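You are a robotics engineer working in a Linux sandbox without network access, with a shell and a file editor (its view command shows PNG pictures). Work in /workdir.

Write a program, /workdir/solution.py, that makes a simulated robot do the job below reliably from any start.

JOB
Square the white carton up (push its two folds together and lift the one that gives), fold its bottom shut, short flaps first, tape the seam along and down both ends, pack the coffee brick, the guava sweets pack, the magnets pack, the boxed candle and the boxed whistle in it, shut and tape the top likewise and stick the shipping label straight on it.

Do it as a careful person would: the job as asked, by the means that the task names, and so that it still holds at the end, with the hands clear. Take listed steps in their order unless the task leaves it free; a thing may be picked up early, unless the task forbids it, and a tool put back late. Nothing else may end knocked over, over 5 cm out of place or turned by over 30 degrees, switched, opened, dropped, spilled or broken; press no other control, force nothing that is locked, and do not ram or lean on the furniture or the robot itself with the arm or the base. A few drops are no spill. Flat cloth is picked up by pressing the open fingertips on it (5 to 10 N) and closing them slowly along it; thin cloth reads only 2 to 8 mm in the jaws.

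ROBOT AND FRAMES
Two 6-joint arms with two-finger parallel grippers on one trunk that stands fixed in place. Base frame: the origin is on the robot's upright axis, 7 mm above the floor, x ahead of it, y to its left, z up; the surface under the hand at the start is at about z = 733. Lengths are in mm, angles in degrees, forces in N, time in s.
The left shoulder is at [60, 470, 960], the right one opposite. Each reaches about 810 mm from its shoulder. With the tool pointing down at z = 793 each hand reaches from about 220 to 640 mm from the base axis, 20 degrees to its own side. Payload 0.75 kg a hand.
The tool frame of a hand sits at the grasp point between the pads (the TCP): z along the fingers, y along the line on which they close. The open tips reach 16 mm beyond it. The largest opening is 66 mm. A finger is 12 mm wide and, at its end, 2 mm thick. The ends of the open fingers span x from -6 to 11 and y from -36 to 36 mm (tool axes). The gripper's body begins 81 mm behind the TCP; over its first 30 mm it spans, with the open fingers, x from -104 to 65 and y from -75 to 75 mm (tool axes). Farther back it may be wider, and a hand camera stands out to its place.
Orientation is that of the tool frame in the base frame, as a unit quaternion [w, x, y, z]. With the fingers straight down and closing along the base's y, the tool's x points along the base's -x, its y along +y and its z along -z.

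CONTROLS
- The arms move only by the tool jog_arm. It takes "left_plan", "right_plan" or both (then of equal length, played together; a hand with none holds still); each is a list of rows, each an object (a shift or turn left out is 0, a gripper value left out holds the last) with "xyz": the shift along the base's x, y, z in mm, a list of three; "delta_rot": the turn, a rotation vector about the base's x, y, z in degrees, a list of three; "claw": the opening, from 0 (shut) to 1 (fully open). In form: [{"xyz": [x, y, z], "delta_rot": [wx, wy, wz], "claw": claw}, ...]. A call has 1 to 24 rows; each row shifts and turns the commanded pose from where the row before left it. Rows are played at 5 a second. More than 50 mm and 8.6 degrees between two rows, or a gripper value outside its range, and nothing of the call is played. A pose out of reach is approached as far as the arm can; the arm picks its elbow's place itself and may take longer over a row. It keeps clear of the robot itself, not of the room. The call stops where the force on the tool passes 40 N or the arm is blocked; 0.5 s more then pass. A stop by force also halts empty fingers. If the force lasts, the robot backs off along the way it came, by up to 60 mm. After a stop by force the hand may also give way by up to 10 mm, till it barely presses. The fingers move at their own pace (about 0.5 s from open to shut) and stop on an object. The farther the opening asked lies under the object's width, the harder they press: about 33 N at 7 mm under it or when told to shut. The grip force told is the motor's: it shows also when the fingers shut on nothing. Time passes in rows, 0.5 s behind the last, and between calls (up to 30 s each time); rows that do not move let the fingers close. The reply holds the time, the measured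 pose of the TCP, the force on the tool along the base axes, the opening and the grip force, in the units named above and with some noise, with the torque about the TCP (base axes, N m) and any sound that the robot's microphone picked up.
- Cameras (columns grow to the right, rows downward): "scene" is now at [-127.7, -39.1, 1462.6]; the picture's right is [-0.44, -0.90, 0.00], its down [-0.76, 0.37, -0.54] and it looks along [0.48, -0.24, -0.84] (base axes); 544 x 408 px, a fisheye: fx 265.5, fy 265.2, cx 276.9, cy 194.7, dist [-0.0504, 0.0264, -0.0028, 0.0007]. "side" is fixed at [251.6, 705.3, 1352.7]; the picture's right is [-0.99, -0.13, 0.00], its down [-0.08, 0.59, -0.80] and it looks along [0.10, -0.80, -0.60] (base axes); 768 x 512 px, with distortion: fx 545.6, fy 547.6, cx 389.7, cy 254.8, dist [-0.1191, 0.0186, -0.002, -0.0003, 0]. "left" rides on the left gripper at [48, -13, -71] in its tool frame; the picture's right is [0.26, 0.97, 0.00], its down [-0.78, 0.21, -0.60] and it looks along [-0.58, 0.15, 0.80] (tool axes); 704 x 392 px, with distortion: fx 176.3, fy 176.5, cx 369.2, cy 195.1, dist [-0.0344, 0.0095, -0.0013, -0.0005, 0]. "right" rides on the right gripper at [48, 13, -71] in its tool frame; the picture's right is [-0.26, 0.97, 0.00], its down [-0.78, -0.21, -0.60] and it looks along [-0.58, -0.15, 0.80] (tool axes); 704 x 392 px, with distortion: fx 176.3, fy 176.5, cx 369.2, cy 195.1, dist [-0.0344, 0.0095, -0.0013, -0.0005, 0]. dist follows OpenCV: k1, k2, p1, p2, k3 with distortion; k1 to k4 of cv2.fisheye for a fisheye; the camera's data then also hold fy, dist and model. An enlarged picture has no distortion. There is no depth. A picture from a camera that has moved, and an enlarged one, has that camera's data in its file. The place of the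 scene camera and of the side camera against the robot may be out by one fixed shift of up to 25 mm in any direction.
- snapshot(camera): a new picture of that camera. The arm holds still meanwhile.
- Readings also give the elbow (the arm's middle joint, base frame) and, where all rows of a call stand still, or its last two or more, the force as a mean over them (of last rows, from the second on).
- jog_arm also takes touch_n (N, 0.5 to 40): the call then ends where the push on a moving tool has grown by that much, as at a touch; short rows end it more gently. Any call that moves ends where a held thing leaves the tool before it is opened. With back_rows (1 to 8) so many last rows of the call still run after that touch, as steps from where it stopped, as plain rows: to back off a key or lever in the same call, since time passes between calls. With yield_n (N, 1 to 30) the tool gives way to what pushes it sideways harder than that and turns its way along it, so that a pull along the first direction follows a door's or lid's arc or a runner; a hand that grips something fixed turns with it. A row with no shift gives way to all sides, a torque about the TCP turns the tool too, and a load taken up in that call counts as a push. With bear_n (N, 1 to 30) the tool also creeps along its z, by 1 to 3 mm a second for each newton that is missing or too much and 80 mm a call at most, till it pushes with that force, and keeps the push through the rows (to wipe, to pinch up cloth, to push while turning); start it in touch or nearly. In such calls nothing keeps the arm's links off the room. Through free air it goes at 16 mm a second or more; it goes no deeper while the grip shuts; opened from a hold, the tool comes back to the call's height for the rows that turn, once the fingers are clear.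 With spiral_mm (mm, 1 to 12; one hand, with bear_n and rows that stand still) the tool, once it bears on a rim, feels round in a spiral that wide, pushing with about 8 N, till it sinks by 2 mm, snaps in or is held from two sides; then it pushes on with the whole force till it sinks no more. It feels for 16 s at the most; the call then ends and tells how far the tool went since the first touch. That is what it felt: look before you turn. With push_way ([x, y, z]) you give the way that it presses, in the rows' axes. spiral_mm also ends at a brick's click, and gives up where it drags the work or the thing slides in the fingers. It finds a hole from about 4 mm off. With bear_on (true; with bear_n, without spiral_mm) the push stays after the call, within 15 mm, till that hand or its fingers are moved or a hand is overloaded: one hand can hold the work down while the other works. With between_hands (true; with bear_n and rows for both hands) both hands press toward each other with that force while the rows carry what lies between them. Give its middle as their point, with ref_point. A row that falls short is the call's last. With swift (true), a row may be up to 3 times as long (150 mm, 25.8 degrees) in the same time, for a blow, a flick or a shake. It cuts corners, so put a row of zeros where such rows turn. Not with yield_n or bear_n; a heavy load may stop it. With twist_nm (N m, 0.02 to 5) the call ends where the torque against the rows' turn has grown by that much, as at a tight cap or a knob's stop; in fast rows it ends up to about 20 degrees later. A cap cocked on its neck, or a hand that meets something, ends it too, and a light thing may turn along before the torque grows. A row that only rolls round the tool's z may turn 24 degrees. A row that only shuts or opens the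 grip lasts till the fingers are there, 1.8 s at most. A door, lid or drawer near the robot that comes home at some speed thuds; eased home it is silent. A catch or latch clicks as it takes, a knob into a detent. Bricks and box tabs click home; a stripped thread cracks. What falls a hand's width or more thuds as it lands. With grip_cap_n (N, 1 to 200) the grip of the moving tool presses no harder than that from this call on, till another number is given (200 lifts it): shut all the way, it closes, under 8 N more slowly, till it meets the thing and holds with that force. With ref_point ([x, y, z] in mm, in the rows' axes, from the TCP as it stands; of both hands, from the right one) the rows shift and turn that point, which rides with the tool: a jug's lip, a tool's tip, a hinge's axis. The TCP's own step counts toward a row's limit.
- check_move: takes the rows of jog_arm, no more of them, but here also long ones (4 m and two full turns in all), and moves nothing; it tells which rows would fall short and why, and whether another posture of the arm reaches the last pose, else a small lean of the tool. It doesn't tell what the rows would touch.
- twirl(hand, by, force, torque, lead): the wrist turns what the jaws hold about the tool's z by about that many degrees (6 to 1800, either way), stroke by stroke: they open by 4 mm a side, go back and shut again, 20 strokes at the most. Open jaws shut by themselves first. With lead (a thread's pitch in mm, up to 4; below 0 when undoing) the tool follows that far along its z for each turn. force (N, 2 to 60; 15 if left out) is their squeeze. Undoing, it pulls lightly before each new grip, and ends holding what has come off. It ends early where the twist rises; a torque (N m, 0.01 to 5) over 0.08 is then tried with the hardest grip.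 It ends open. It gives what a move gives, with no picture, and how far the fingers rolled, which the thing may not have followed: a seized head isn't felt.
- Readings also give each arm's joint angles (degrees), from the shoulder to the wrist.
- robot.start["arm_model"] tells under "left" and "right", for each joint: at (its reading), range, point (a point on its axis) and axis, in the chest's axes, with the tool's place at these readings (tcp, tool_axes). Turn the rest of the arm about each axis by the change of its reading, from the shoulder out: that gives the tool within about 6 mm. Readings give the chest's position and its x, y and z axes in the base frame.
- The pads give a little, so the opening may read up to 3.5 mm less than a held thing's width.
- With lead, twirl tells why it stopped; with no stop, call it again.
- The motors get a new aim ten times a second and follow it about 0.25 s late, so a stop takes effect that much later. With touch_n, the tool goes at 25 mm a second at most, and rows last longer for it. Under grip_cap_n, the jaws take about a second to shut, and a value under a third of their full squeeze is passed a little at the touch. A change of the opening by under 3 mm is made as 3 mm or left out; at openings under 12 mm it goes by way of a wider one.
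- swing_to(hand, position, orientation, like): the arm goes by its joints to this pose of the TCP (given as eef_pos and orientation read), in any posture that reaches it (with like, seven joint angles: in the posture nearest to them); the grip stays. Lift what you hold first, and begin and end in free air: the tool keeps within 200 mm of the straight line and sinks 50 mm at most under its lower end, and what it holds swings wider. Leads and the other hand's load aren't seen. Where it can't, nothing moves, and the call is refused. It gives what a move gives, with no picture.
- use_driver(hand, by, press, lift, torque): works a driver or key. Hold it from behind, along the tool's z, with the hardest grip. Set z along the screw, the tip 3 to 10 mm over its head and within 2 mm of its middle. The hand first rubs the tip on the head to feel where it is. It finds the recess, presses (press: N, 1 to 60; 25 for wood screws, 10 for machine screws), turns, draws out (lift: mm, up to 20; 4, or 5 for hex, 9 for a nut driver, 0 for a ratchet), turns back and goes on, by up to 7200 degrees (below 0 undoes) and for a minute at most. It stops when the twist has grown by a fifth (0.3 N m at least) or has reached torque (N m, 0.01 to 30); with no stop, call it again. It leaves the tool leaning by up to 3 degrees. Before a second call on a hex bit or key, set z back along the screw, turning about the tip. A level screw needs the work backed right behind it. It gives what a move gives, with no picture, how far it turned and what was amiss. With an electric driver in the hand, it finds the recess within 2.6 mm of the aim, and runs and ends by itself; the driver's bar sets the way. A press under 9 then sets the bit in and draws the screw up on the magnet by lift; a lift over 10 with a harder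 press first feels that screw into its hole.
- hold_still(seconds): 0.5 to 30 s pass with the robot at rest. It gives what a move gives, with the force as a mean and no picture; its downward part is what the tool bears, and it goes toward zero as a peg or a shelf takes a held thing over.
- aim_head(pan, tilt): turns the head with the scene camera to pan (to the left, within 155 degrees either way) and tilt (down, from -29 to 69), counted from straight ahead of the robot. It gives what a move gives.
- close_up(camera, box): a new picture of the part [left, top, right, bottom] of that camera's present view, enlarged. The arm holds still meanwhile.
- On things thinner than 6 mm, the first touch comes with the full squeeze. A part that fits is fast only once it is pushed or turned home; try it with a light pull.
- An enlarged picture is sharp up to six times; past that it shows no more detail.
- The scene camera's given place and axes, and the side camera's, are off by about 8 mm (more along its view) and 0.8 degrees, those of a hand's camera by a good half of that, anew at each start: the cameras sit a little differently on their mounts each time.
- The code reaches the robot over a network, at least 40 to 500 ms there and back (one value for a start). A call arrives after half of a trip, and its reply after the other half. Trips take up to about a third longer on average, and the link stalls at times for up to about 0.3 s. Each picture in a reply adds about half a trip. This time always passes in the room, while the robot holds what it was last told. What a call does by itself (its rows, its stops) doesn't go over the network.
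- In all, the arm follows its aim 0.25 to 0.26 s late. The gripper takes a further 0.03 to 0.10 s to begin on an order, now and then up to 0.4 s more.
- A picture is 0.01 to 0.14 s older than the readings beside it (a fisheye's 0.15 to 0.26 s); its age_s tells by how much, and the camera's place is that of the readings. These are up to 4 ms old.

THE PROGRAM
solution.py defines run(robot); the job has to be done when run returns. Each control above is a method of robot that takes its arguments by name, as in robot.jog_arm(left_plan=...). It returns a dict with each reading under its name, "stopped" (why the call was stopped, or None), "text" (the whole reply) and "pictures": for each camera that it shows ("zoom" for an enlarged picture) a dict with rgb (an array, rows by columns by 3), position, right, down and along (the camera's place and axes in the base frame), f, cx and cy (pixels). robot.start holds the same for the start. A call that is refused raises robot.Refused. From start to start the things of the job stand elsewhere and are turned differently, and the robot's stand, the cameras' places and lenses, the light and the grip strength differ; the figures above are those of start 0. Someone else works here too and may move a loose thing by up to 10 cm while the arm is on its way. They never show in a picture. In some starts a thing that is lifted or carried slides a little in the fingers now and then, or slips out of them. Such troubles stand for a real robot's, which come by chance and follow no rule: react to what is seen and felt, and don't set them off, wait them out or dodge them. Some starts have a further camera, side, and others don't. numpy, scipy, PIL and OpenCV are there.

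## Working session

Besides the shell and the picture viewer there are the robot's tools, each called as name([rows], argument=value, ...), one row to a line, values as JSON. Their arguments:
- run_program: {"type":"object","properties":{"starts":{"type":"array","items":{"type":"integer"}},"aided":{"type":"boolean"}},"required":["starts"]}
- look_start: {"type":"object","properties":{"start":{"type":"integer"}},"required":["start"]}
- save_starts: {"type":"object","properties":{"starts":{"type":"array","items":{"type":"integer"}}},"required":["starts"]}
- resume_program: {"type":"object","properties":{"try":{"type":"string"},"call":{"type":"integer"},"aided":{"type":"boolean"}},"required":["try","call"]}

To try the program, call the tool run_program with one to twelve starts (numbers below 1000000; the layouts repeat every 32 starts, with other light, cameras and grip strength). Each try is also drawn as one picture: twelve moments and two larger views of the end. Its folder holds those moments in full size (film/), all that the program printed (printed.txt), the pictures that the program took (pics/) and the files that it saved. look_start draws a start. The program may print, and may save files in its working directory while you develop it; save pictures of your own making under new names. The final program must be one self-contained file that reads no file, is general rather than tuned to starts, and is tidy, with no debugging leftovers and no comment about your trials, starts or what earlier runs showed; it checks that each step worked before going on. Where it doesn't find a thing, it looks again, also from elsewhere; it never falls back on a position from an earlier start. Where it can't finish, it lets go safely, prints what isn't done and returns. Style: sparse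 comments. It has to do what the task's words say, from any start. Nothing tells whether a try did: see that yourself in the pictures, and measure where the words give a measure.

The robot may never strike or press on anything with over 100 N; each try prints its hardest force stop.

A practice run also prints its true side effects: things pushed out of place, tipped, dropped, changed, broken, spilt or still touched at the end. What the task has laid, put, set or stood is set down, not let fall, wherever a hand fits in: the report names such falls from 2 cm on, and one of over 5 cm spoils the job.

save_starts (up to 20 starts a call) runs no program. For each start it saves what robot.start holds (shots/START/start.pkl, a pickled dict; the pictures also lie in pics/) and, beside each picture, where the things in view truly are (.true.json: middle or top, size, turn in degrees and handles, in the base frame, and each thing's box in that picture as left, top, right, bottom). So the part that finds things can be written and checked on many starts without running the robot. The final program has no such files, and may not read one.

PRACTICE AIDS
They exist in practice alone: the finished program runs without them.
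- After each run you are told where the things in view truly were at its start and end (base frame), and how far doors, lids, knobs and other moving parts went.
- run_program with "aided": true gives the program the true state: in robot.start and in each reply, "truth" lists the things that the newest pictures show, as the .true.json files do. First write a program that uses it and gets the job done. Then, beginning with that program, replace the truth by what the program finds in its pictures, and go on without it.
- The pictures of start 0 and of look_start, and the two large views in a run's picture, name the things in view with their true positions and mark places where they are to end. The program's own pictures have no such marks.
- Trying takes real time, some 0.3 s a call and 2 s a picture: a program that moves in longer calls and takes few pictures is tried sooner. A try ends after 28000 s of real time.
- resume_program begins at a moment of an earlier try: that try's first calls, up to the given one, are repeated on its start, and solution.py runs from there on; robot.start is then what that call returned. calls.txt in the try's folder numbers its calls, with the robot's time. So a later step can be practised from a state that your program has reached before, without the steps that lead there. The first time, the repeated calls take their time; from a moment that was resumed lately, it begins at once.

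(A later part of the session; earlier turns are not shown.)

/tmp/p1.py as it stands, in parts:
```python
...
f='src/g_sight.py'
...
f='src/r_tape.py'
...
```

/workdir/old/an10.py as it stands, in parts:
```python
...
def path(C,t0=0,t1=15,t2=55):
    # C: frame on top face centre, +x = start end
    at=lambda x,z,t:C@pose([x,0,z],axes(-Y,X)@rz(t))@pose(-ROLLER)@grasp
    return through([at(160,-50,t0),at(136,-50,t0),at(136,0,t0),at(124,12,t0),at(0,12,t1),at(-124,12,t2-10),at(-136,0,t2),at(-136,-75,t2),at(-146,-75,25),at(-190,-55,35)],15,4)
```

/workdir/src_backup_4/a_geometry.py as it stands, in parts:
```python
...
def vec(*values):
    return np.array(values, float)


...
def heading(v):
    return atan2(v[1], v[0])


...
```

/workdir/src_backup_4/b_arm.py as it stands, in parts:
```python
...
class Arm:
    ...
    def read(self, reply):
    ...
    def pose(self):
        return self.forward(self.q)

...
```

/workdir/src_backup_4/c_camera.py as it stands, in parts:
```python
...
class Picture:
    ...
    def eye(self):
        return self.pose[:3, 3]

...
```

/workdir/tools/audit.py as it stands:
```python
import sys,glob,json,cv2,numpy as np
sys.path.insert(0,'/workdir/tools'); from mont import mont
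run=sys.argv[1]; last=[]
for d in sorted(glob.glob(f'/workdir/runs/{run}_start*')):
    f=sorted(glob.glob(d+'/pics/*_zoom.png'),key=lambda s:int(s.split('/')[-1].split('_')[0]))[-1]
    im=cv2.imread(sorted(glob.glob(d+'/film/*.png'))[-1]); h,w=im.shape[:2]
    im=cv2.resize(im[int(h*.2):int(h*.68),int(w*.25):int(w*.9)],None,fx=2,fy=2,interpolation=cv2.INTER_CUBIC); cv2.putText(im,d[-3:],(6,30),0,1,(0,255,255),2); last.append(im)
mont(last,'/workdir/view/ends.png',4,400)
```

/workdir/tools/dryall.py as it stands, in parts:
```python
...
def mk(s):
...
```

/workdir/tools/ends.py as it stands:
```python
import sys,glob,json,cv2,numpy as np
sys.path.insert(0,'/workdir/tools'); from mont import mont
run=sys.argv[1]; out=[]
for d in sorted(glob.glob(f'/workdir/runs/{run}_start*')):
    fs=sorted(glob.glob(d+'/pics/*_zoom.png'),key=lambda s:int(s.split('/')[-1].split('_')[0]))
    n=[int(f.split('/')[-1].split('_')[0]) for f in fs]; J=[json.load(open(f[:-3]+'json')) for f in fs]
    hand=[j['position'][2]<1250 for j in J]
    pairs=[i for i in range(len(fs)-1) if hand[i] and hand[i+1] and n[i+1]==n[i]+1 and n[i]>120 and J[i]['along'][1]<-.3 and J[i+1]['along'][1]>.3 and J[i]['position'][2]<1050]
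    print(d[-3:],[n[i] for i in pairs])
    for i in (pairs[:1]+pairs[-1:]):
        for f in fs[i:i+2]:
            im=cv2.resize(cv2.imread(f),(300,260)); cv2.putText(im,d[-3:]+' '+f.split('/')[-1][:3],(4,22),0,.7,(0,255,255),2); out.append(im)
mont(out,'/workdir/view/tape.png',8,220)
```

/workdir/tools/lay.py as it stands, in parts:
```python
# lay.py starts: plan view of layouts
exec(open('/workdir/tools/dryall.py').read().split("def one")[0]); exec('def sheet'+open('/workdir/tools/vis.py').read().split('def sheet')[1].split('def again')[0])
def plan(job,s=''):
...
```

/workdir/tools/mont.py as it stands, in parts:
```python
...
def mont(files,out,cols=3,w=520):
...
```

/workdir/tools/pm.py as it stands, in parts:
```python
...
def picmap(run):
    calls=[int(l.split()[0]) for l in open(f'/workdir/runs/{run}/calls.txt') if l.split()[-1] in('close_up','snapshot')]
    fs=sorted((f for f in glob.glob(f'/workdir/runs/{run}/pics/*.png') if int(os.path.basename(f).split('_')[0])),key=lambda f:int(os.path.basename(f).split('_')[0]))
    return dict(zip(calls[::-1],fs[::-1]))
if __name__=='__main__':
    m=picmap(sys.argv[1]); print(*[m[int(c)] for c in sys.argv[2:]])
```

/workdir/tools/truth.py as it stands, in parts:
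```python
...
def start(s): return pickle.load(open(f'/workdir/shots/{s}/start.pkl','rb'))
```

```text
truly, parts that move: white carton back top flap turns from 90 (shut) to 0 (open) degrees: 0 at the start, 0 to 90.3 on the way, 90.2 at the end; white carton front top flap turns from 90 (shut) to 0 (open) degrees: 0 at the start, -2.2 to 90.3 on the way, 90.2 at the end; white carton left bottom flap turns from 90 (shut) to 0 (open) degrees: 0 at the start, 0 to 93.2 on the way, 89.7 at the end; white carton back wall turns from 90 (shut) to 0 (open) degrees: 178 at the start, 82.2 to 178 on the way, 90.2 at the end; white carton left top flap turns from 90 (shut) to 0 (open) degrees: 0 at the start, -0.5 to 90.3 on the way, 89.9 at the end; white carton left wall turns from 90 (shut) to 0 (open) degrees: 2 at the start, 2 to 97.8 on the way, 89.8 at the end; white carton front bottom flap turns from 90 (shut) to 0 (open) degrees: 0 at the start, -2.6 to 90.3 on the way, 90 at the end; white carton back bottom flap turns from 90 (shut) to 0 (open) degrees: 0 at the start, -2 to 90.3 on the way, 90 at the end

start 269: the program ran to its end; ended at 1358 s after 633 calls; force stops 0; side effects: none; picture: runs/142_start269/film.png
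truly, at the start (base frame, mm): white carton middle [338.0, 54.0, 746.0], turned -94.0 degrees; coffee brick middle [377.0, 244.0, 762.0], turned -154.0 degrees; white carton inside top [294.0, 57.0, 832.0], turned -94.0 degrees; guava sweets pack middle [368.0, 372.0, 759.0], turned -53.0 degrees; magnets pack middle [590.0, 253.0, 756.0], turned -165.0 degrees; boxed candle middle [551.0, 155.0, 763.0], turned 152.0 degrees; boxed whistle middle [566.0, 63.0, 761.0], turned -109.0 degrees; shipping label middle [537.0, -185.0, 819.0], turned -94.0 degrees; white carton left wall middle [341.0, 89.0, 752.0], turned to 2.0 degrees (shut 90.0, open 0.0); white carton back wall middle [327.0, -115.0, 755.0], turned to 178.0 degrees (shut 90.0, open 0.0); white carton back top flap middle [420.0, -122.0, 755.0], turned to 0.0 degrees (shut 90.0, open 0.0); white carton left bottom flap middle [251.0, 95.0, 752.0], turned to 0.0 degrees (shut 90.0, open 0.0); white carton left top flap middle [431.0, 83.0, 752.0], turned to 0.0 degrees (shut 90.0, open 0.0); white carton back bottom flap middle [233.0, -109.0, 755.0], turned to 0.0 degrees (shut 90.0, open 0.0); white carton right top flap middle [414.0, -157.0, 749.0], turned to -0.0 degrees (shut 90.0, open 0.0); white carton front top flap middle [432.0, 48.0, 746.0], turned to 0.0 degrees (shut 90.0, open 0.0)
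truly, at the end (base frame, mm): white carton middle [430.0, 46.0, 796.0], turned -70.0 degrees; coffee brick middle [361.0, 84.0, 769.0], turned 110.0 degrees; white carton inside top [349.0, 17.0, 752.0], turned -70.0 degrees; guava sweets pack middle [398.0, -20.0, 766.0], turned -68.0 degrees; magnets pack middle [359.0, 81.0, 799.0], turned -69.0 degrees; boxed candle middle [292.0, 56.0, 770.0], turned -72.0 degrees; boxed whistle middle [327.0, -36.0, 768.0], turned -60.0 degrees; shipping label middle [316.0, 0.0, 849.0], turned 20.0 degrees; red tape gun middle [348.0, -376.0, 773.0], turned 7.0 degrees
truly, parts that move: white carton left wall turns from 90 (shut) to 0 (open) degrees: 2 at the start, 2 to 96.7 on the way, 87.8 at the end; white carton back wall turns from 90 (shut) to 0 (open) degrees: 178 at the start, 83.3 to 178 on the way, 92.2 at the end; white carton back top flap turns from 90 (shut) to 0 (open) degrees: 0 at the start, 0 to 90.3 on the way, 90.2 at the end; white carton left bottom flap turns from 90 (shut) to 0 (open) degrees: 0 at the start, 0 to 93.1 on the way, 89.7 at the end; white carton left top flap turns from 90 (shut) to 0 (open) degrees: 0 at the start, 0 to 93.1 on the way, 89.9 at the end; white carton back bottom flap turns from 90 (shut) to 0 (open) degrees: 0 at the start, -1 to 90.3 on the way, 90 at the end; white carton right top flap turns from 90 (shut) to 0 (open) degrees: -0 at the start, -2.5 to 122.1 on the way, 89.9 at the end; white carton front top flap turns from 90 (shut) to 0 (open) degrees: 0 at the start, -1 to 90.3 on the way, 90.2 at the end

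start 270: the program ran to its end; ended at 1353 s after 725 calls; force stops 0; side effects: none; picture: runs/142_start270/film.png
truly, at the start (base frame, mm): white carton middle [355.0, -77.0, 742.0], turned -71.0 degrees; coffee brick middle [288.0, 119.0, 758.0], turned -52.0 degrees; white carton inside top [312.0, -91.0, 828.0], turned -71.0 degrees; guava sweets pack middle [642.0, 125.0, 755.0], turned -77.0 degrees; magnets pack middle [502.0, 127.0, 752.0], turned -2.0 degrees; boxed candle middle [611.0, -129.0, 759.0], turned 23.0 degrees; boxed whistle middle [548.0, 39.0, 757.0], turned -99.0 degrees; shipping label middle [739.0, -249.0, 815.0], turned -99.0 degrees; white carton back wall middle [409.0, -238.0, 751.0], turned to 178.0 degrees (shut 90.0, open 0.0); white carton right wall middle [420.0, -272.0, 745.0], turned to 2.0 degrees (shut 90.0, open 0.0); white carton back bottom flap middle [320.0, -268.0, 751.0], turned to 0.0 degrees (shut 90.0, open 0.0); white carton right bottom flap middle [335.0, -300.0, 745.0], turned to -0.0 degrees (shut 90.0, open 0.0); white carton back top flap middle [498.0, -208.0, 751.0], turned to 0.0 degrees (shut 90.0, open 0.0); white carton right top flap middle [505.0, -243.0, 745.0], turned to -0.0 degrees (shut 90.0, open 0.0); white carton left wall middle [343.0, -44.0, 749.0], turned to 2.0 degrees (shut 90.0, open 0.0); white carton left top flap middle [429.0, -15.0, 749.0], turned to 0.0 degrees (shut 90.0, open 0.0)
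truly, at the end (base frame, mm): white carton middle [466.0, -55.0, 792.0], turned -72.0 degrees; coffee brick middle [399.0, -17.0, 765.0], turned -71.0 degrees; white carton inside top [384.0, -82.0, 748.0], turned -72.0 degrees; guava sweets pack middle [438.0, -128.0, 762.0], turned -70.0 degrees; magnets pack middle [398.0, -22.0, 795.0], turned -71.0 degrees; boxed candle middle [331.0, -47.0, 766.0], turned 107.0 degrees; boxed whistle middle [353.0, -140.0, 764.0], turned -67.0 degrees; shipping label middle [350.0, -99.0, 845.0], turned 18.0 degrees; red tape gun middle [558.0, -523.0, 769.0], turned 21.0 degrees; white carton right top flap middle [408.0, -160.0, 839.0], turned to 89.9 degrees (shut 90.0, open 0.0); white carton right wall middle [423.0, -201.0, 792.0], turned to 88.0 degrees (shut 90.0, open 0.0)
truly, parts that move: white carton back wall turns from 90 (shut) to 0 (open) degrees: 178 at the start, 85.3 to 178 on the way, 92 at the end; white carton right wall turns from 90 (shut) to 0 (open) degrees: 2 at the start, 2 to 94.7 on the way, 88 at the end; white carton back bottom flap turns from 90 (shut) to 0 (open) degrees: 0 at the start, -1 to 90.3 on the way, 90 at the end; white carton right bottom flap turns from 90 (shut) to 0 (open) degrees: -0 at the start, -0 to 126.5 on the way, 89.7 at the end; white carton back top flap turns from 90 (shut) to 0 (open) degrees: 0 at the start, -0.7 to 90.3 on the way, 90.2 at the end; white carton right top flap turns from 90 (shut) to 0 (open) degrees: -0 at the start, -3.3 to 123 on the way, 89.9 at the end; white carton left wall turns from 90 (shut) to 0 (open) degrees: 2 at the start, 2 to 94.7 on the way, 88 at the end; white carton left top flap turns from 90 (shut) to 0 (open) degrees: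 0 at the start, -0.8 to 93.8 on the way, 89.9 at the end

start 271: the program ran to its end; ended at 1266 s after 667 calls; force stops 0; side effects: none; picture: runs/142_start271/film.png
truly, at the start (base frame, mm): white carton middle [365.0, -4.0, 747.0], turned -88.0 degrees; coffee brick middle [278.0, 235.0, 764.0], turned -87.0 degrees; white carton inside top [320.0, -6.0, 834.0], turned -88.0 degrees; guava sweets pack middle [496.0, 278.0, 761.0], turned -152.0 degrees; magnets pack middle [368.0, 198.0, 758.0], turned 140.0 degrees; boxed candle middle [555.0, 167.0, 765.0], turned -136.0 degrees; boxed whistle middle [571.0, -3.0, 763.0], turned 55.0 degrees; shipping label middle [630.0, -228.0, 821.0], turned -113.0 degrees; white carton back wall middle [372.0, -173.0, 757.0], turned to 178.0 degrees (shut 90.0, open 0.0); white carton back bottom flap middle [278.0, -178.0, 757.0], turned to 0.0 degrees (shut 90.0, open 0.0); white carton left wall middle [363.0, 31.0, 754.0], turned to 2.0 degrees (shut 90.0, open 0.0); white carton front bottom flap middle [271.0, -8.0, 747.0], turned to 0.0 degrees (shut 90.0, open 0.0); white carton left bottom flap middle [273.0, 27.0, 754.0], turned to 0.0 degrees (shut 90.0, open 0.0); white carton back top flap middle [466.0, -169.0, 757.0], turned to 0.0 degrees (shut 90.0, open 0.0); white carton front top flap middle [458.0, 0.0, 747.0], turned to 0.0 degrees (shut 90.0, open 0.0); white carton left top flap middle [453.0, 35.0, 754.0], turned to 0.0 degrees (shut 90.0, open 0.0)
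truly, at the end (base frame, mm): white carton middle [444.0, 36.0, 798.0], turned -74.0 degrees; coffee brick middle [385.0, 77.0, 771.0], turned 107.0 degrees; white carton inside top [360.0, 12.0, 753.0], turned -74.0 degrees; guava sweets pack middle [413.0, -32.0, 768.0], turned -75.0 degrees; magnets pack middle [378.0, 71.0, 801.0], turned 103.0 degrees; boxed candle middle [312.0, 57.0, 772.0], turned -77.0 degrees; boxed whistle middle [341.0, -37.0, 770.0], turned -68.0 degrees; shipping label middle [324.0, 0.0, 850.0], turned 16.0 degrees; red tape gun middle [518.0, -463.0, 775.0], turned 18.0 degrees
truly, parts that move: white carton back wall turns from 90 (shut) to 0 (open) degrees: 178 at the start, 86.3 to 178 on the way, 90.9 at the end; white carton back bottom flap turns from 90 (shut) to 0 (open) degrees: 0 at the start, -1 to 90.3 on the way, 90 at the end; white carton left wall turns from 90 (shut) to 0 (open) degrees: 2 at the start, 2 to 93.7 on the way, 89.1 at the end; white carton front bottom flap turns from 90 (shut) to 0 (open) degrees: 0 at the start, -2.2 to 90.3 on the way, 90 at the end; white carton left bottom flap turns from 90 (shut) to 0 (open) degrees: 0 at the start, 0 to 95.2 on the way, 89.7 at the end; white carton back top flap turns from 90 (shut) to 0 (open) degrees: 0 at the start, -0.8 to 90.3 on the way, 90.2 at the end; white carton front top flap turns from 90 (shut) to 0 (open) degrees: 0 at the start, -1.3 to 90.3 on the way, 90.2 at the end; white carton left top flap turns from 90 (shut) to 0 (open) degrees: 0 at the start, -0.5 to 90.5 on the way, 89.9 at the end

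start 272: the program ran to its end; ended at 1479 s after 725 calls; force stops 0; side effects: none; picture: runs/142_start272/film.png
truly, at the start (base frame, mm): white carton middle [341.0, -99.0, 736.0], turned -87.0 degrees; coffee brick middle [310.0, 150.0, 752.0], turned -72.0 degrees; white carton inside top [296.0, -101.0, 822.0], turned -87.0 degrees; guava sweets pack middle [436.0, 184.0, 749.0], turned 82.0 degrees; magnets pack middle [523.0, 99.0, 746.0], turned 13.0 degrees; boxed candle middle [581.0, 212.0, 753.0], turned 126.0 degrees; boxed whistle middle [611.0, -53.0, 751.0], turned -38.0 degrees; shipping label middle [570.0, -402.0, 809.0], turned -97.0 degrees; white carton back wall middle [349.0, -269.0, 745.0], turned to 178.0 degrees (shut 90.0, open 0.0); white carton back top flap middle [442.0, -264.0, 745.0], turned to 0.0 degrees (shut 90.0, open 0.0); white carton front top flap middle [435.0, -95.0, 736.0], turned to 0.0 degrees (shut 90.0, open 0.0); white carton left wall middle [339.0, -64.0, 743.0], turned to 2.0 degrees (shut 90.0, open 0.0); white carton left top flap middle [429.0, -60.0, 743.0], turned to 0.0 degrees (shut 90.0, open 0.0); white carton back bottom flap middle [255.0, -273.0, 745.0], turned to 0.0 degrees (shut 90.0, open 0.0); white carton front bottom flap middle [247.0, -103.0, 736.0], turned to 0.0 degrees (shut 90.0, open 0.0); white carton left bottom flap middle [249.0, -68.0, 743.0], turned to 0.0 degrees (shut 90.0, open 0.0)
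truly, at the end (base frame, mm): white carton middle [455.0, -50.0, 786.0], turned -73.0 degrees; coffee brick middle [391.0, -13.0, 759.0], turned -72.0 degrees; white carton inside top [372.0, -74.0, 742.0], turned -73.0 degrees; guava sweets pack middle [419.0, -120.0, 756.0], turned 105.0 degrees; magnets pack middle [391.0, -14.0, 789.0], turned -72.0 degrees; boxed candle middle [322.0, -35.0, 760.0], turned -74.0 degrees; boxed whistle middle [349.0, -125.0, 758.0], turned 114.0 degrees; shipping label middle [335.0, -89.0, 839.0], turned 17.0 degrees; red tape gun middle [458.0, -566.0, 763.0], turned 4.0 degrees; white carton right top flap middle [394.0, -153.0, 833.0], turned to 90.0 degrees (shut 90.0, open 0.0); white carton right wall middle [407.0, -194.0, 786.0], turned to 87.7 degrees (shut 90.0, open 0.0)
truly, parts that move: white carton back wall turns from 90 (shut) to 0 (open) degrees: 178 at the start, 83.5 to 178 on the way, 92.3 at the end; white carton back top flap turns from 90 (shut) to 0 (open) degrees: 0 at the start, -0.7 to 90.3 on the way, 90.2 at the end; white carton front top flap turns from 90 (shut) to 0 (open) degrees: 0 at the start, -1.9 to 90.3 on the way, 90.2 at the end; white carton left wall turns from 90 (shut) to 0 (open) degrees: 2 at the start, 2 to 96.5 on the way, 87.7 at the end; white carton left top flap turns from 90 (shut) to 0 (open) degrees: 0 at the start, 0 to 94.8 on the way, 90 at the end; white carton back bottom flap turns from 90 (shut) to 0 (open) degrees: 0 at the start, -1.3 to 90.3 on the way, 90 at the end; white carton front bottom flap turns from 90 (shut) to 0 (open) degrees: 0 at the start, -2.1 to 90.2 on the way, 90 at the end; white carton left bottom flap turns from 90 (shut) to 0 (open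) degrees: 0 at the start, 0 to 93.3 on the way, 89.7 at the end

start 273: the program ran to its end; ended at 1241 s after 627 calls; force stops 0; side effects: none; picture: runs/142_start273/film.png
truly, at the start (base frame, mm): white carton middle [360.0, 6.0, 743.0], turned -86.0 degrees; coffee brick middle [354.0, 302.0, 759.0], turned -94.0 degrees; white carton inside top [315.0, 3.0, 830.0], turned -86.0 degrees; guava sweets pack middle [429.0, 219.0, 756.0], turned -113.0 degrees; magnets pack middle [564.0, 157.0, 753.0], turned 87.0 degrees; boxed candle middle [565.0, 302.0, 760.0], turned -95.0 degrees; boxed whistle middle [592.0, 28.0, 758.0], turned 121.0 degrees; shipping label middle [558.0, -275.0, 817.0], turned -82.0 degrees; white carton back bottom flap middle [277.0, -170.0, 753.0], turned to 0.0 degrees (shut 90.0, open 0.0); white carton front bottom flap middle [266.0, 0.0, 743.0], turned to 0.0 degrees (shut 90.0, open 0.0); white carton left wall middle [358.0, 41.0, 750.0], turned to 2.0 degrees (shut 90.0, open 0.0); white carton left bottom flap middle [268.0, 35.0, 750.0], turned to 0.0 degrees (shut 90.0, open 0.0); white carton left top flap middle [447.0, 46.0, 750.0], turned to 0.0 degrees (shut 90.0, open 0.0); white carton back wall middle [370.0, -164.0, 753.0], turned to 178.0 degrees (shut 90.0, open 0.0); white carton front top flap middle [453.0, 11.0, 743.0], turned to 0.0 degrees (shut 90.0, open 0.0); white carton back top flap middle [464.0, -158.0, 753.0], turned to 0.0 degrees (shut 90.0, open 0.0)
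truly, at the end (base frame, mm): white carton middle [425.0, -52.0, 794.0], turned -74.0 degrees; coffee brick middle [362.0, -14.0, 766.0], turned 105.0 degrees; white carton inside top [342.0, -76.0, 749.0], turned -74.0 degrees; guava sweets pack middle [391.0, -120.0, 763.0], turned -75.0 degrees; magnets pack middle [360.0, -17.0, 796.0], turned -74.0 degrees; boxed candle middle [292.0, -36.0, 767.0], turned 103.0 degrees; boxed whistle middle [319.0, -126.0, 765.0], turned 111.0 degrees; shipping label middle [306.0, -88.0, 846.0], turned 15.0 degrees; red tape gun middle [379.0, -464.0, 770.0], turned 7.0 degrees; white carton right top flap middle [363.0, -154.0, 841.0], turned to 90.0 degrees (shut 90.0, open 0.0); white carton right wall middle [376.0, -195.0, 794.0], turned to 88.7 degrees (shut 90.0, open 0.0)
truly, parts that move: white carton back bottom flap turns from 90 (shut) to 0 (open) degrees: 0 at the start, -1.3 to 90.3 on the way, 90 at the end; white carton front bottom flap turns from 90 (shut) to 0 (open) degrees: 0 at the start, -2.7 to 90.3 on the way, 90 at the end; white carton left wall turns from 90 (shut) to 0 (open) degrees: 2 at the start, 2 to 95.4 on the way, 88.7 at the end; white carton left bottom flap turns from 90 (shut) to 0 (open) degrees: 0 at the start, 0 to 94.1 on the way, 89.7 at the end; white carton left top flap turns from 90 (shut) to 0 (open) degrees: 0 at the start, -0.2 to 90.5 on the way, 90 at the end; white carton back wall turns from 90 (shut) to 0 (open) degrees: 178 at the start, 84.6 to 178 on the way, 91.3 at the end; white carton front top flap turns from 90 (shut) to 0 (open) degrees: 0 at the start, -1.6 to 90.3 on the way, 90.2 at the end; white carton back top flap turns from 90 (shut) to 0 (open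) degrees: 0 at the start, -0.2 to 90.3 on the way, 90.3 at the end
```

```bash
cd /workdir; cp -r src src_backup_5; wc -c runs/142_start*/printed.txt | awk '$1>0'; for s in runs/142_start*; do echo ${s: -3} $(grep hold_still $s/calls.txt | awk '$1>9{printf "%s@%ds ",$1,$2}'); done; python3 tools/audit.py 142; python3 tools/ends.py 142
```

```text
164 runs/142_start267/printed.txt
164 total
252 334@609s
263
264 151@257s 173@286s 196@317s 689@1276s
265
266 553@1050s
267 303@569s 367@623s 415@653s 466@683s 517@714s 568@744s 619@775s 670@806s 721@837s 772@867s 823@897s 874@928s 924@957s
268 116@188s
269
270 524@948s
271
272 58@113s
273
252 [376, 524, 856]
263 [320, 676]
264 [432, 760]
265 [380, 702]
266 [367, 738]
267 []
268 [700]
269 [321, 635]
270 [345, 719]
271 [336, 657]
272 [421, 722]
273 [300, 631]
```

View /workdir/view/ends.png

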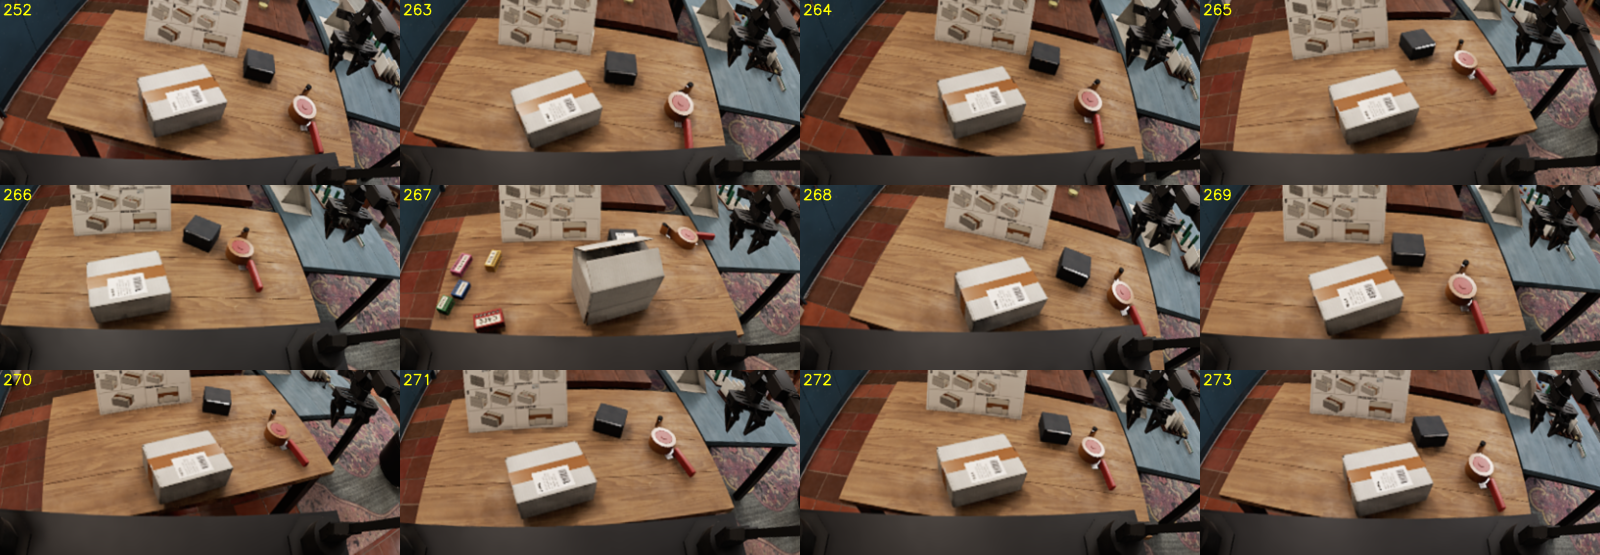

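View /workdir/view/tape.png

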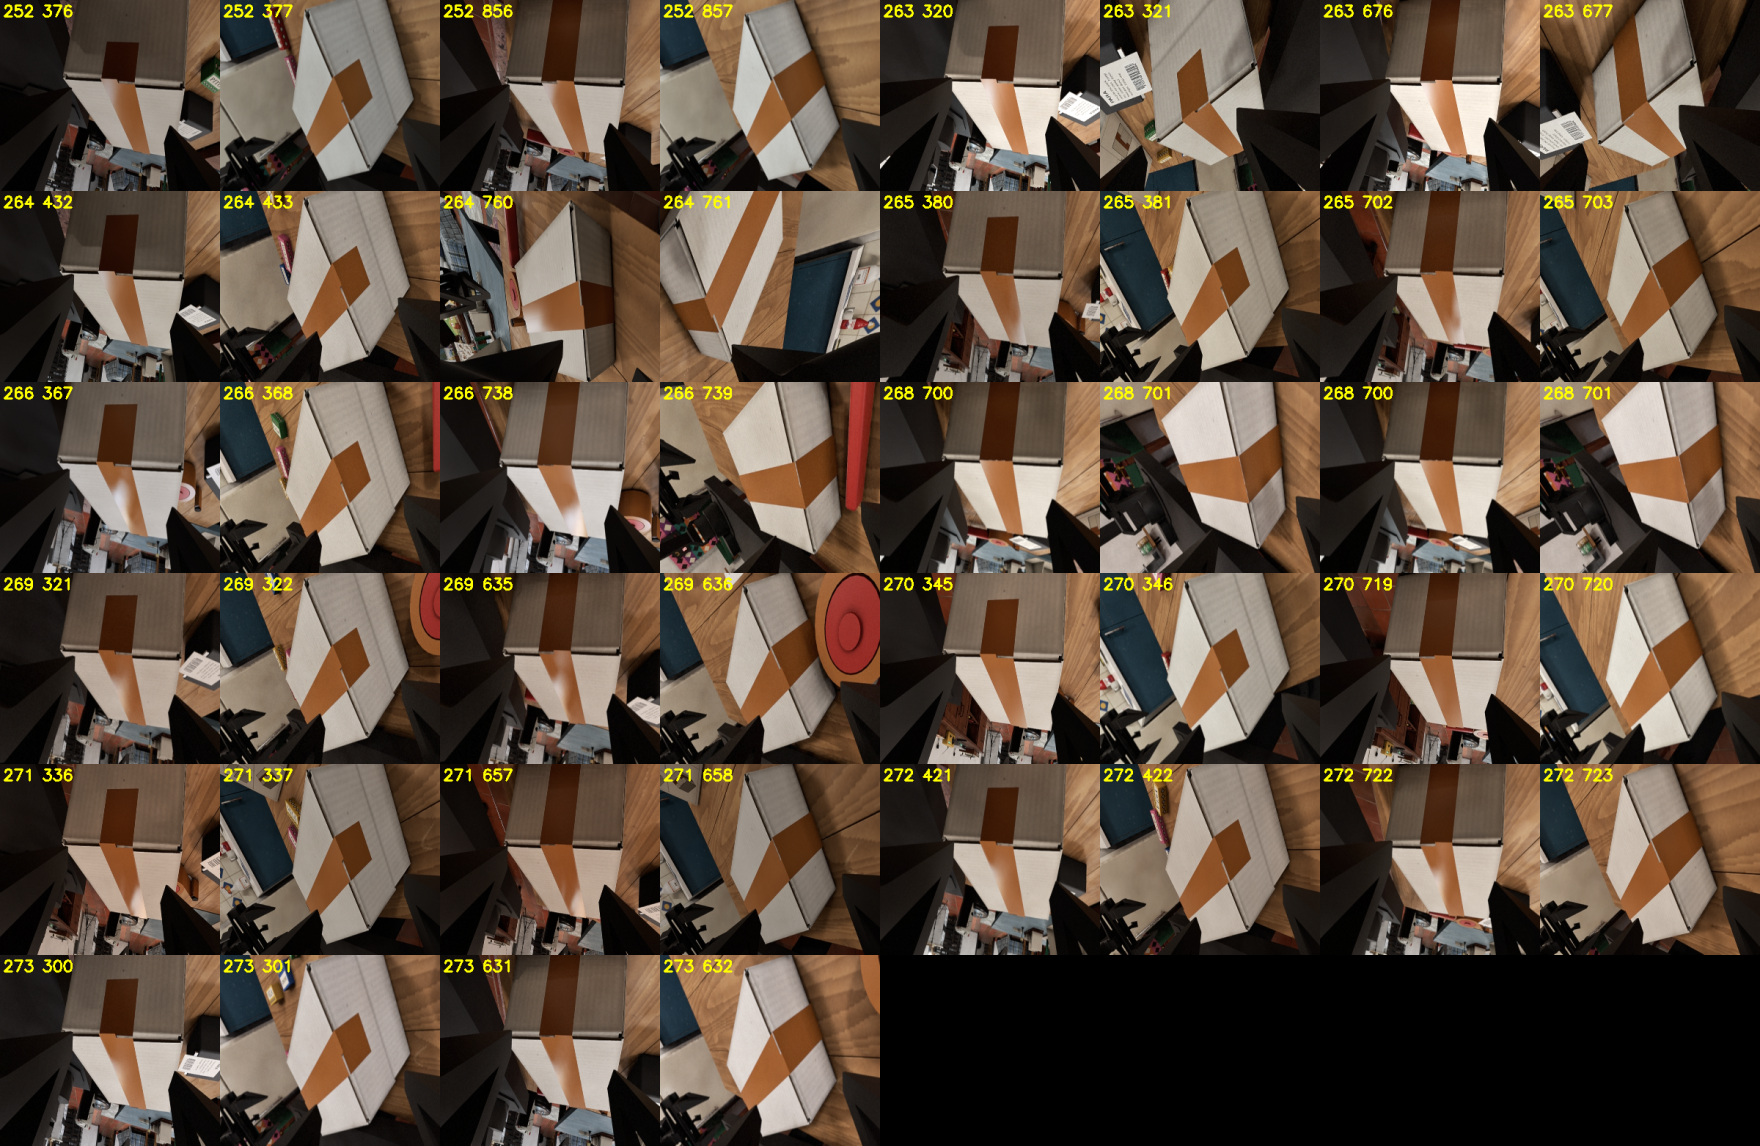

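View /workdir/runs/142_start267/film.png

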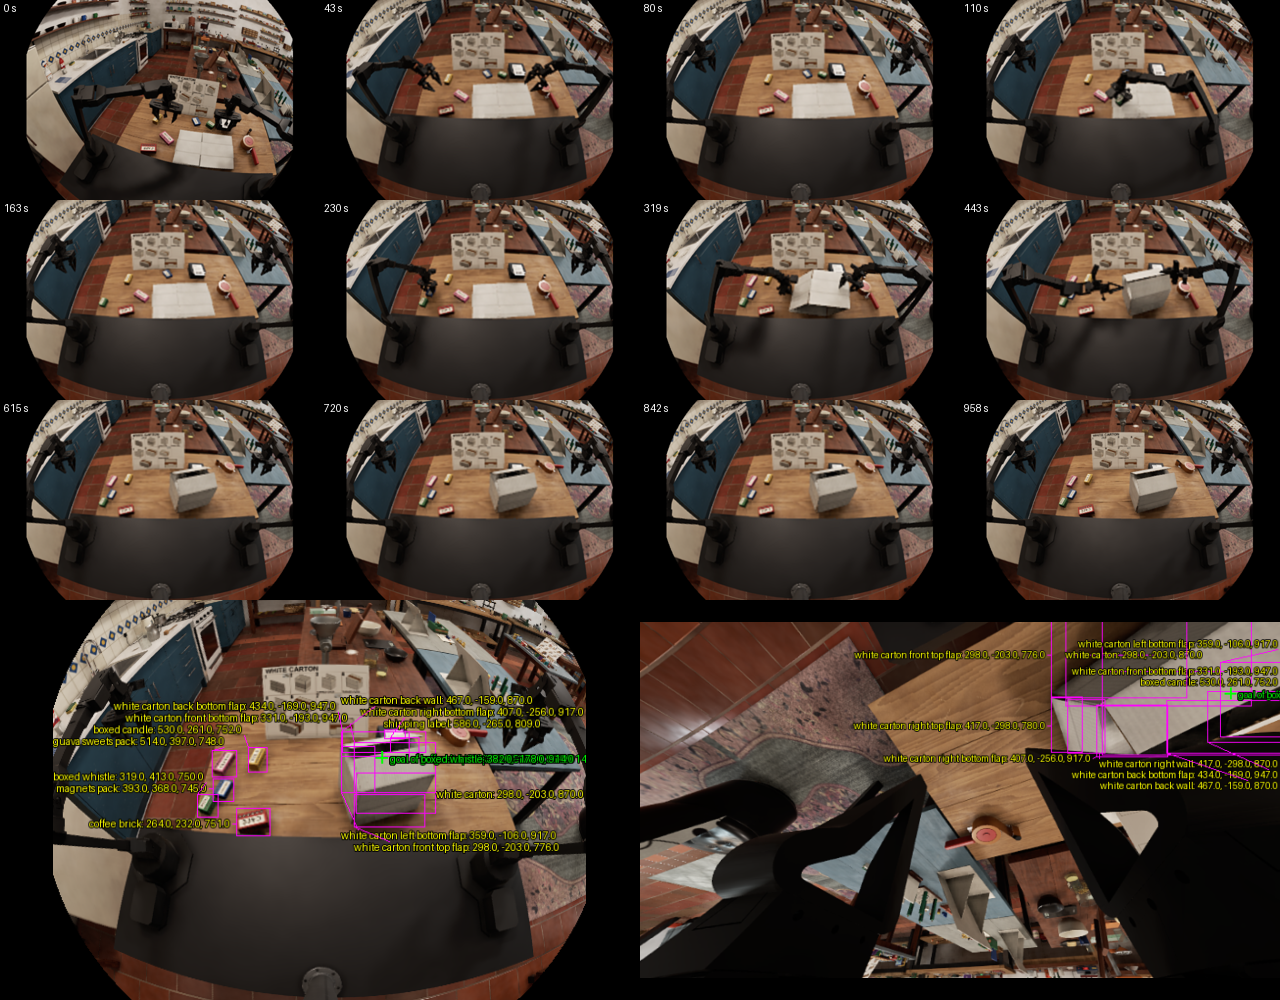

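```bash
cd /workdir; python3 - <<'E'
import sys,json,cv2
sys.path.insert(0,'tools'); from pm import picmap; from mont import mont
run='142_start267'; m=picmap(run); L=[l.split() for l in open(f'runs/{run}/calls.txt')]
print(' '.join(l[0]+l[-1][:2] for l in L if 255<=int(l[0])<=370))
ks=sorted(k for k in m if 255<=k<=302)
print([(k,m[k].split('/')[-1][:-4]) for k in ks])
out=[]
for k in ks[-10:]+[k for k in m if 364<=k<=366][::-1][-2:]:
    im=cv2.resize(cv2.imread(m[k]),(380,300)); cv2.putText(im,f'{k}',(4,20),0,.6,(0,255,255),2); out.append(im)
mont(out,'view/m.png',4,380)
E
grep -n "def ranked" -A26 src/*.py | cut -d- -f3- | cut -c1-200;  sed -n 32,68p src/m_job.py | cut -c1-200; sed -n 92,124p src/m_job.py | cut -c1-200
```

```text
255jo 256jo 257jo 258jo 259jo 260jo 261jo 262jo 263jo 264jo 265jo 266jo 267jo 268jo 269jo 270jo 271cl 272jo 273jo 274jo 275jo 276jo 277jo 278jo 279cl 280jo 281jo 282jo 283jo 284jo 285jo 286jo 287jo 288jo 289jo 290jo 291cl 292jo 293jo 294jo 295jo 296jo 297jo 298jo 299jo 300cl 301sn 302jo 303ho 304jo 305jo 306jo 307jo 308cl 309jo 310jo 311jo 312sw 313jo 314cl 315cl 316cl 317cl 318cl 319cl 320cl 321cl 322cl 323sn 324sn 325cl 326cl 327cl 328cl 329cl 330cl 331cl 332cl 333cl 334cl 335cl 336cl 337jo 338cl 339cl 340cl 341sn 342sn 343cl 344cl 345cl 346cl 347cl 348cl 349cl 350cl 351cl 352cl 353cl 354cl 355jo 356cl 357cl 358cl 359cl 360cl 361cl 362cl 363cl 364cl 365cl 366cl 367ho 368cl 369cl 370cl
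[(271, '311_zoom'), (279, '320_zoom'), (291, '333_zoom'), (300, '342_zoom'), (301, '343_left')]
src/e_room.py:195:def ranked(arm, plan, choices, *surroundings, **more):
    """Score, arguments and first joints of each way to follow the poses that plan() gives, the easiest first."""
    found = []
    for choice in itertools.product(*choices):
        poses = plan(*choice)
        for q in arm.postures(poses[0]):
            joints = arm.track([poses[0]] + through(poses, 50, 12), q)
            if joints is not None:
                found.append((ease(arm, joints, *surroundings, **more), choice, q))
    return sorted(found, key=lambda f: -f[0])


def easiest(arm, plan, choices, *surroundings, enough=np.inf):
    """Of ways that are easy enough, the one with the smallest arguments is taken."""
    found = ranked(arm, plan, choices, *surroundings)
    if not found or found[0][0] < -22:
        raise NoWay(f"the {arm.name} arm lacks reach or room")
    score, choice, q = max(found, key=lambda way: (min(way[0], enough), -norm(way[1])))
    log("easiest", arm.name, choice, score, ii(q), worst(arm, arm.track(plan(*choice)[:1] + through(plan(*choice), 50, 12), q), *surroundings[:2]))
    return choice, q

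    def fixtures(self, *without):
        boxes = list(self.leaflet)
        if self.label is not None and "label" not in without:
            boxes.append((self.label @ pose([14, 0, -37]), vec(144, 120, 76)))
        if self.gun is not None and not self.gun_held and "tape gun" not in without:
            boxes += [(self.gun @ pose(middle), vec(*size)) for middle, size in GUN_BOXES]
        return boxes

    def room(self, *without):
        boxes = self.furniture() + self.fixtures(*without) + [box for name, box in self.things.items() if name not in without]
        if self.carton is not None and "carton" not in without:
            boxes += carton_boxes(self.carton, self.upper, self.lower, self.skew)
        return boxes

    def inland(self, points):
        """How far these points lie within the table's edge."""
        return (self.top[1] / 2 - np.abs(apply(inv(self.top[0]), points)[..., :2])).min(-1)

    def fly(self, *goals, without=()):
        """Takes arms to (arm, joints or the poses to follow next, opening) through free air."""
        goals = [(arm, entry(arm, to) if isinstance(to, list) else to, width) for arm, to, width in goals]
        for arm, q, _ in goals:
            if q is None:
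                raise Failed(f"the {arm.name} arm does not reach")
        if goals:
            self.overview = []
            travel(self.body, self.room(*without), *goals)

    def park(self, *arms):
        self.fly(*[(arm, PARKED, OPENING) for arm in arms or self.body.arms if joint_distance(arm.aim, PARKED) > 10 and not len(arm.held)])

    def peer(self):
        """Holds the free hands high over the table, from where their cameras see behind the carton."""
        with suppress(Failed):
            self.fly(*[(arm, [pose([460, 150 * arm.side, self.table + 330], pointing(-38 * arm.side, 80))], OPENING)
                       for arm in self.body.arms if not len(arm.held)])
    def seek(self, name, span, refine, expected, guesses=None, hands=(), solids=None):
        """What refine(pictures, pose) finds at the expected pose, or else at one of the guesses for the whole table.

        Given its solids, the thing is also sought as it might have fallen."""
        def closely(T, cameras, least=23, refine=refine, span=span):
            result = refine([self.look(camera, name, apply(T, span)) for camera in cameras], T)
            if sure(*result[-2:], least):
                yield result

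        def widely(stance, cameras):
            stance()
            return self.whole_table() + [self.look(camera) for camera in cameras[1:]]

        def sightings():
            if expected is not None:
                yield from closely(expected, ["scene"] + [arm.name for arm in hands], 14)
            for stance, cameras in ((self.park, CAMERAS[:1]), (self.park, CAMERAS), (self.peer, CAMERAS)) if guesses else ():
                for T in guesses(widely(stance, cameras)) + [expected] * (expected is not None):
                    yield from closely(T, cameras)
            if guesses and solids:
                fallen = partial(fit_fallen, solids=solids, table=self.table, rests=self.room(name))
                for T in self.likely(name, 25, {solids[0].colour: circle(0, 0, 30)}, [0], widely(self.park, CAMERAS)):
                    yield from closely(T, CAMERAS, refine=fallen, span=box_corners([2.2, 2.2, 0.6]) * span.max())

        fair = []
        for *state, found, seen in sightings():
            fair.append((found / seen, state))
            if found > 0.64 * seen:
                break
        if not fair:
            raise Failed(f"the {name} is not to be seen")
        return max(fair, key=lambda sighting: sighting[0])[1]
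```

View /workdir/view/m.png

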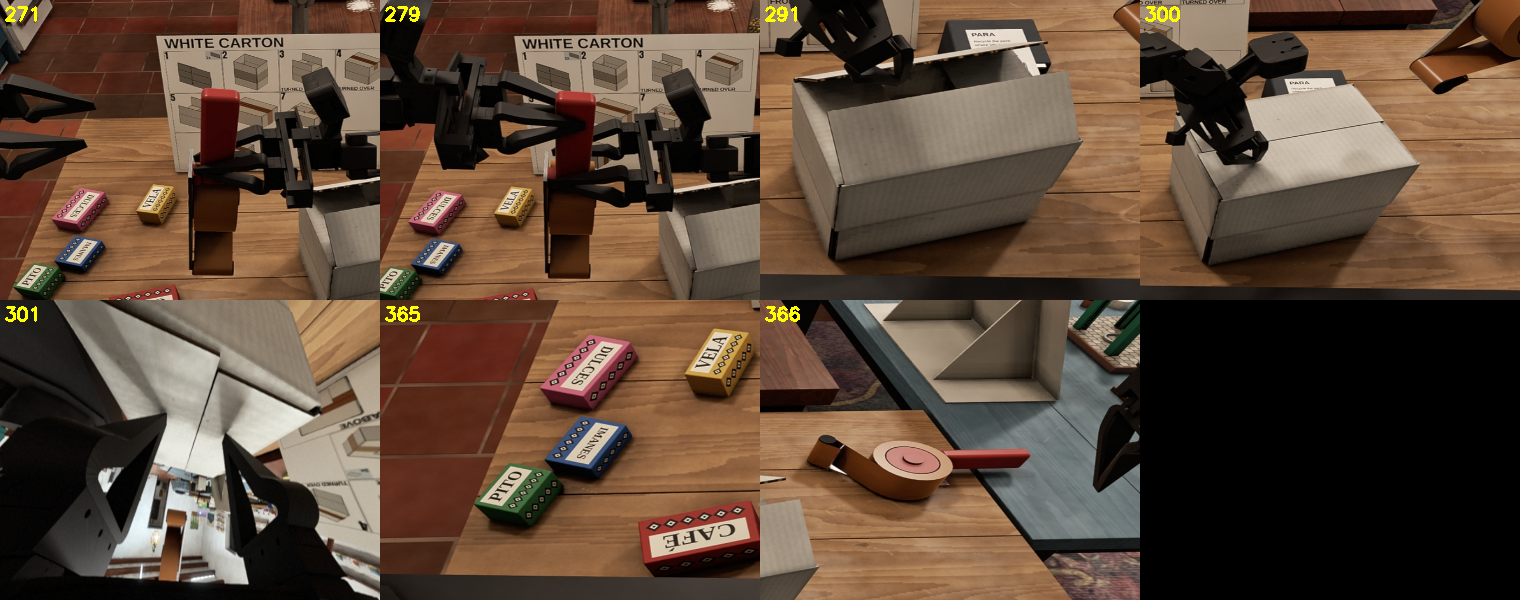

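```bash
cd /workdir && grep -n "^def ease" -A18 src/e_room.py | cut -d- -f2- | cut -c1-200; grep -n -E "def burden" -A5 src/b_arm.py | cut -c1-200; grep -n -E "^(SAFE_BURDEN|LIMITS|PARKED)" src/*.py | cut -c1-200; ls tools; cat > tools/g267.py <<'E'
exec(open('/workdir/tools/dryall.py').read().split('def mk')[0]); src=open('/workdir/tools/dryall.py').read(); i=src.index('def mk'); exec(src[i:re.search(r'\n\S',src[i:]).start()+i])
from pm import picmap
def load_pic(f):
    d=json.load(open(f[:-3]+'json')); d['rgb']=cv2.imread(f)[...,::-1]; p=Picture(d); p.spheres=(np.zeros((1,3)),np.zeros(1)); p.boxes=[]; p.balanced=np.float32(p.rgb); return p
if __name__=='__main__':
    job=mk(11); job=job[-1] if isinstance(job,tuple) else job
    print(job.table,ii(job.gun_home[:3,3]),heading(job.gun_home[:3,0]),ii(job.label[:3,3]),job.top[1],ii(job.top[0][:3,3]))
    p=load_pic(picmap('142_start267')[366]); h,w=p.rgb.shape[:2]
    def hit(u,v,z):
        d=p.pose[:3,:3]@np.r_[(vec(u*w/380,v*h/300)-p.centre)/p.focal,1]; return p.eye+d*(731+z-p.eye[2])/d[2]
    print(ii(hit(150,158,54)),ii(hit(267,154,45)),ii(hit(66,141,54)))
E
python3 tools/g267.py
```

```text
178:def ease(arm, joints, boxes, width, others=(), touching=()):
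    """Scores a path: clear of boxes, the other arm's spheres, the joints' limits and the straight wrist.

    The fingertips may meet the `touching` boxes."""
    some = joints[np.unique(np.linspace(0, len(joints) - 1, 9).astype(int))]
    centres, radii = arm_spheres(arm, some, width)
    clear = min(15, gaps(centres, radii, boxes).min(), gaps(centres[:, radii > 8], radii[radii > 8], touching).min(),
                *[gap_between((centres, radii), other).min() - 5 for other in others])
    if gaps(centres, radii, [PLATFORM]).min() < 30:  # the robot keeps off its platform by the motors' readings
        clear = min(clear, gaps(*arm_spheres(arm, some - arm.error, width, bare=True), [PLATFORM]).min() - 5)
    read = joints - arm.error
    room = np.minimum(read - JOINT_MIN - [0, 0, 5, 0, 0, 0], JOINT_MAX - read).min()
    straight = np.abs(joints[:, 4]).min()
    return (clear + 0.6 * min(room - 12, 0) + 3 * min(room - 2, 0) + 0.6 * min(straight - 22, 0)
            - 3 * (joints[0, 4] * arm.aim[4] < 0) - 0.01 * joint_distance(joints[0], arm.aim))


def ranked(arm, plan, choices, *surroundings, **more):
    """Score, arguments and first joints of each way to follow the poses that plan() gives, the easiest first."""
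125:    def burden(self, q):
126-        """The moment (N m) of the arm and its load about the shoulder."""
127-        return -STIFFNESS[1] * (self.sag(q) + self.give(q, self.load[0] * Z, self.load[1]))[1]
128-
129-    def order(self, q, push):
130-        """The pose to command so that the joints come to q in spite of friction, load and push."""
src/b_arm.py:10:SAFE_BURDEN = 9.1
src/d_calib.py:3:PARKED = vec(-5, -22, 104, 0, 98, 0)
audit.py
build.py
cal.py
carry.py
cerr.py
d.sh
dry.py
dryall.py
ends.py
fake.py
fallen.py
final.py
fmap.py
fric.py
fromck.py
g.py
g2.py
gpick.py
kp.py
l.sh
lab.py
last.sh
lay.py
layouts.py
load.py
mkjobs.py
mont.py
multi.sh
pm.py
ratio.py
s.sh
seam.py
skew.py
skew2.py
slidetest.py
snap.py
stands.py
sub.py
t.sh
tail.py
tail2.py
top.py
tr.py
truth.py
vis.py
wall1.py
wall2.py
wmap.py
742.0 (430 -486 742) 10.594644293411298 (586 -265 817) [ 750. 1242.] (590 -124 742)
(692 -601 785) (715 -785 776) (740 -493 785)
```

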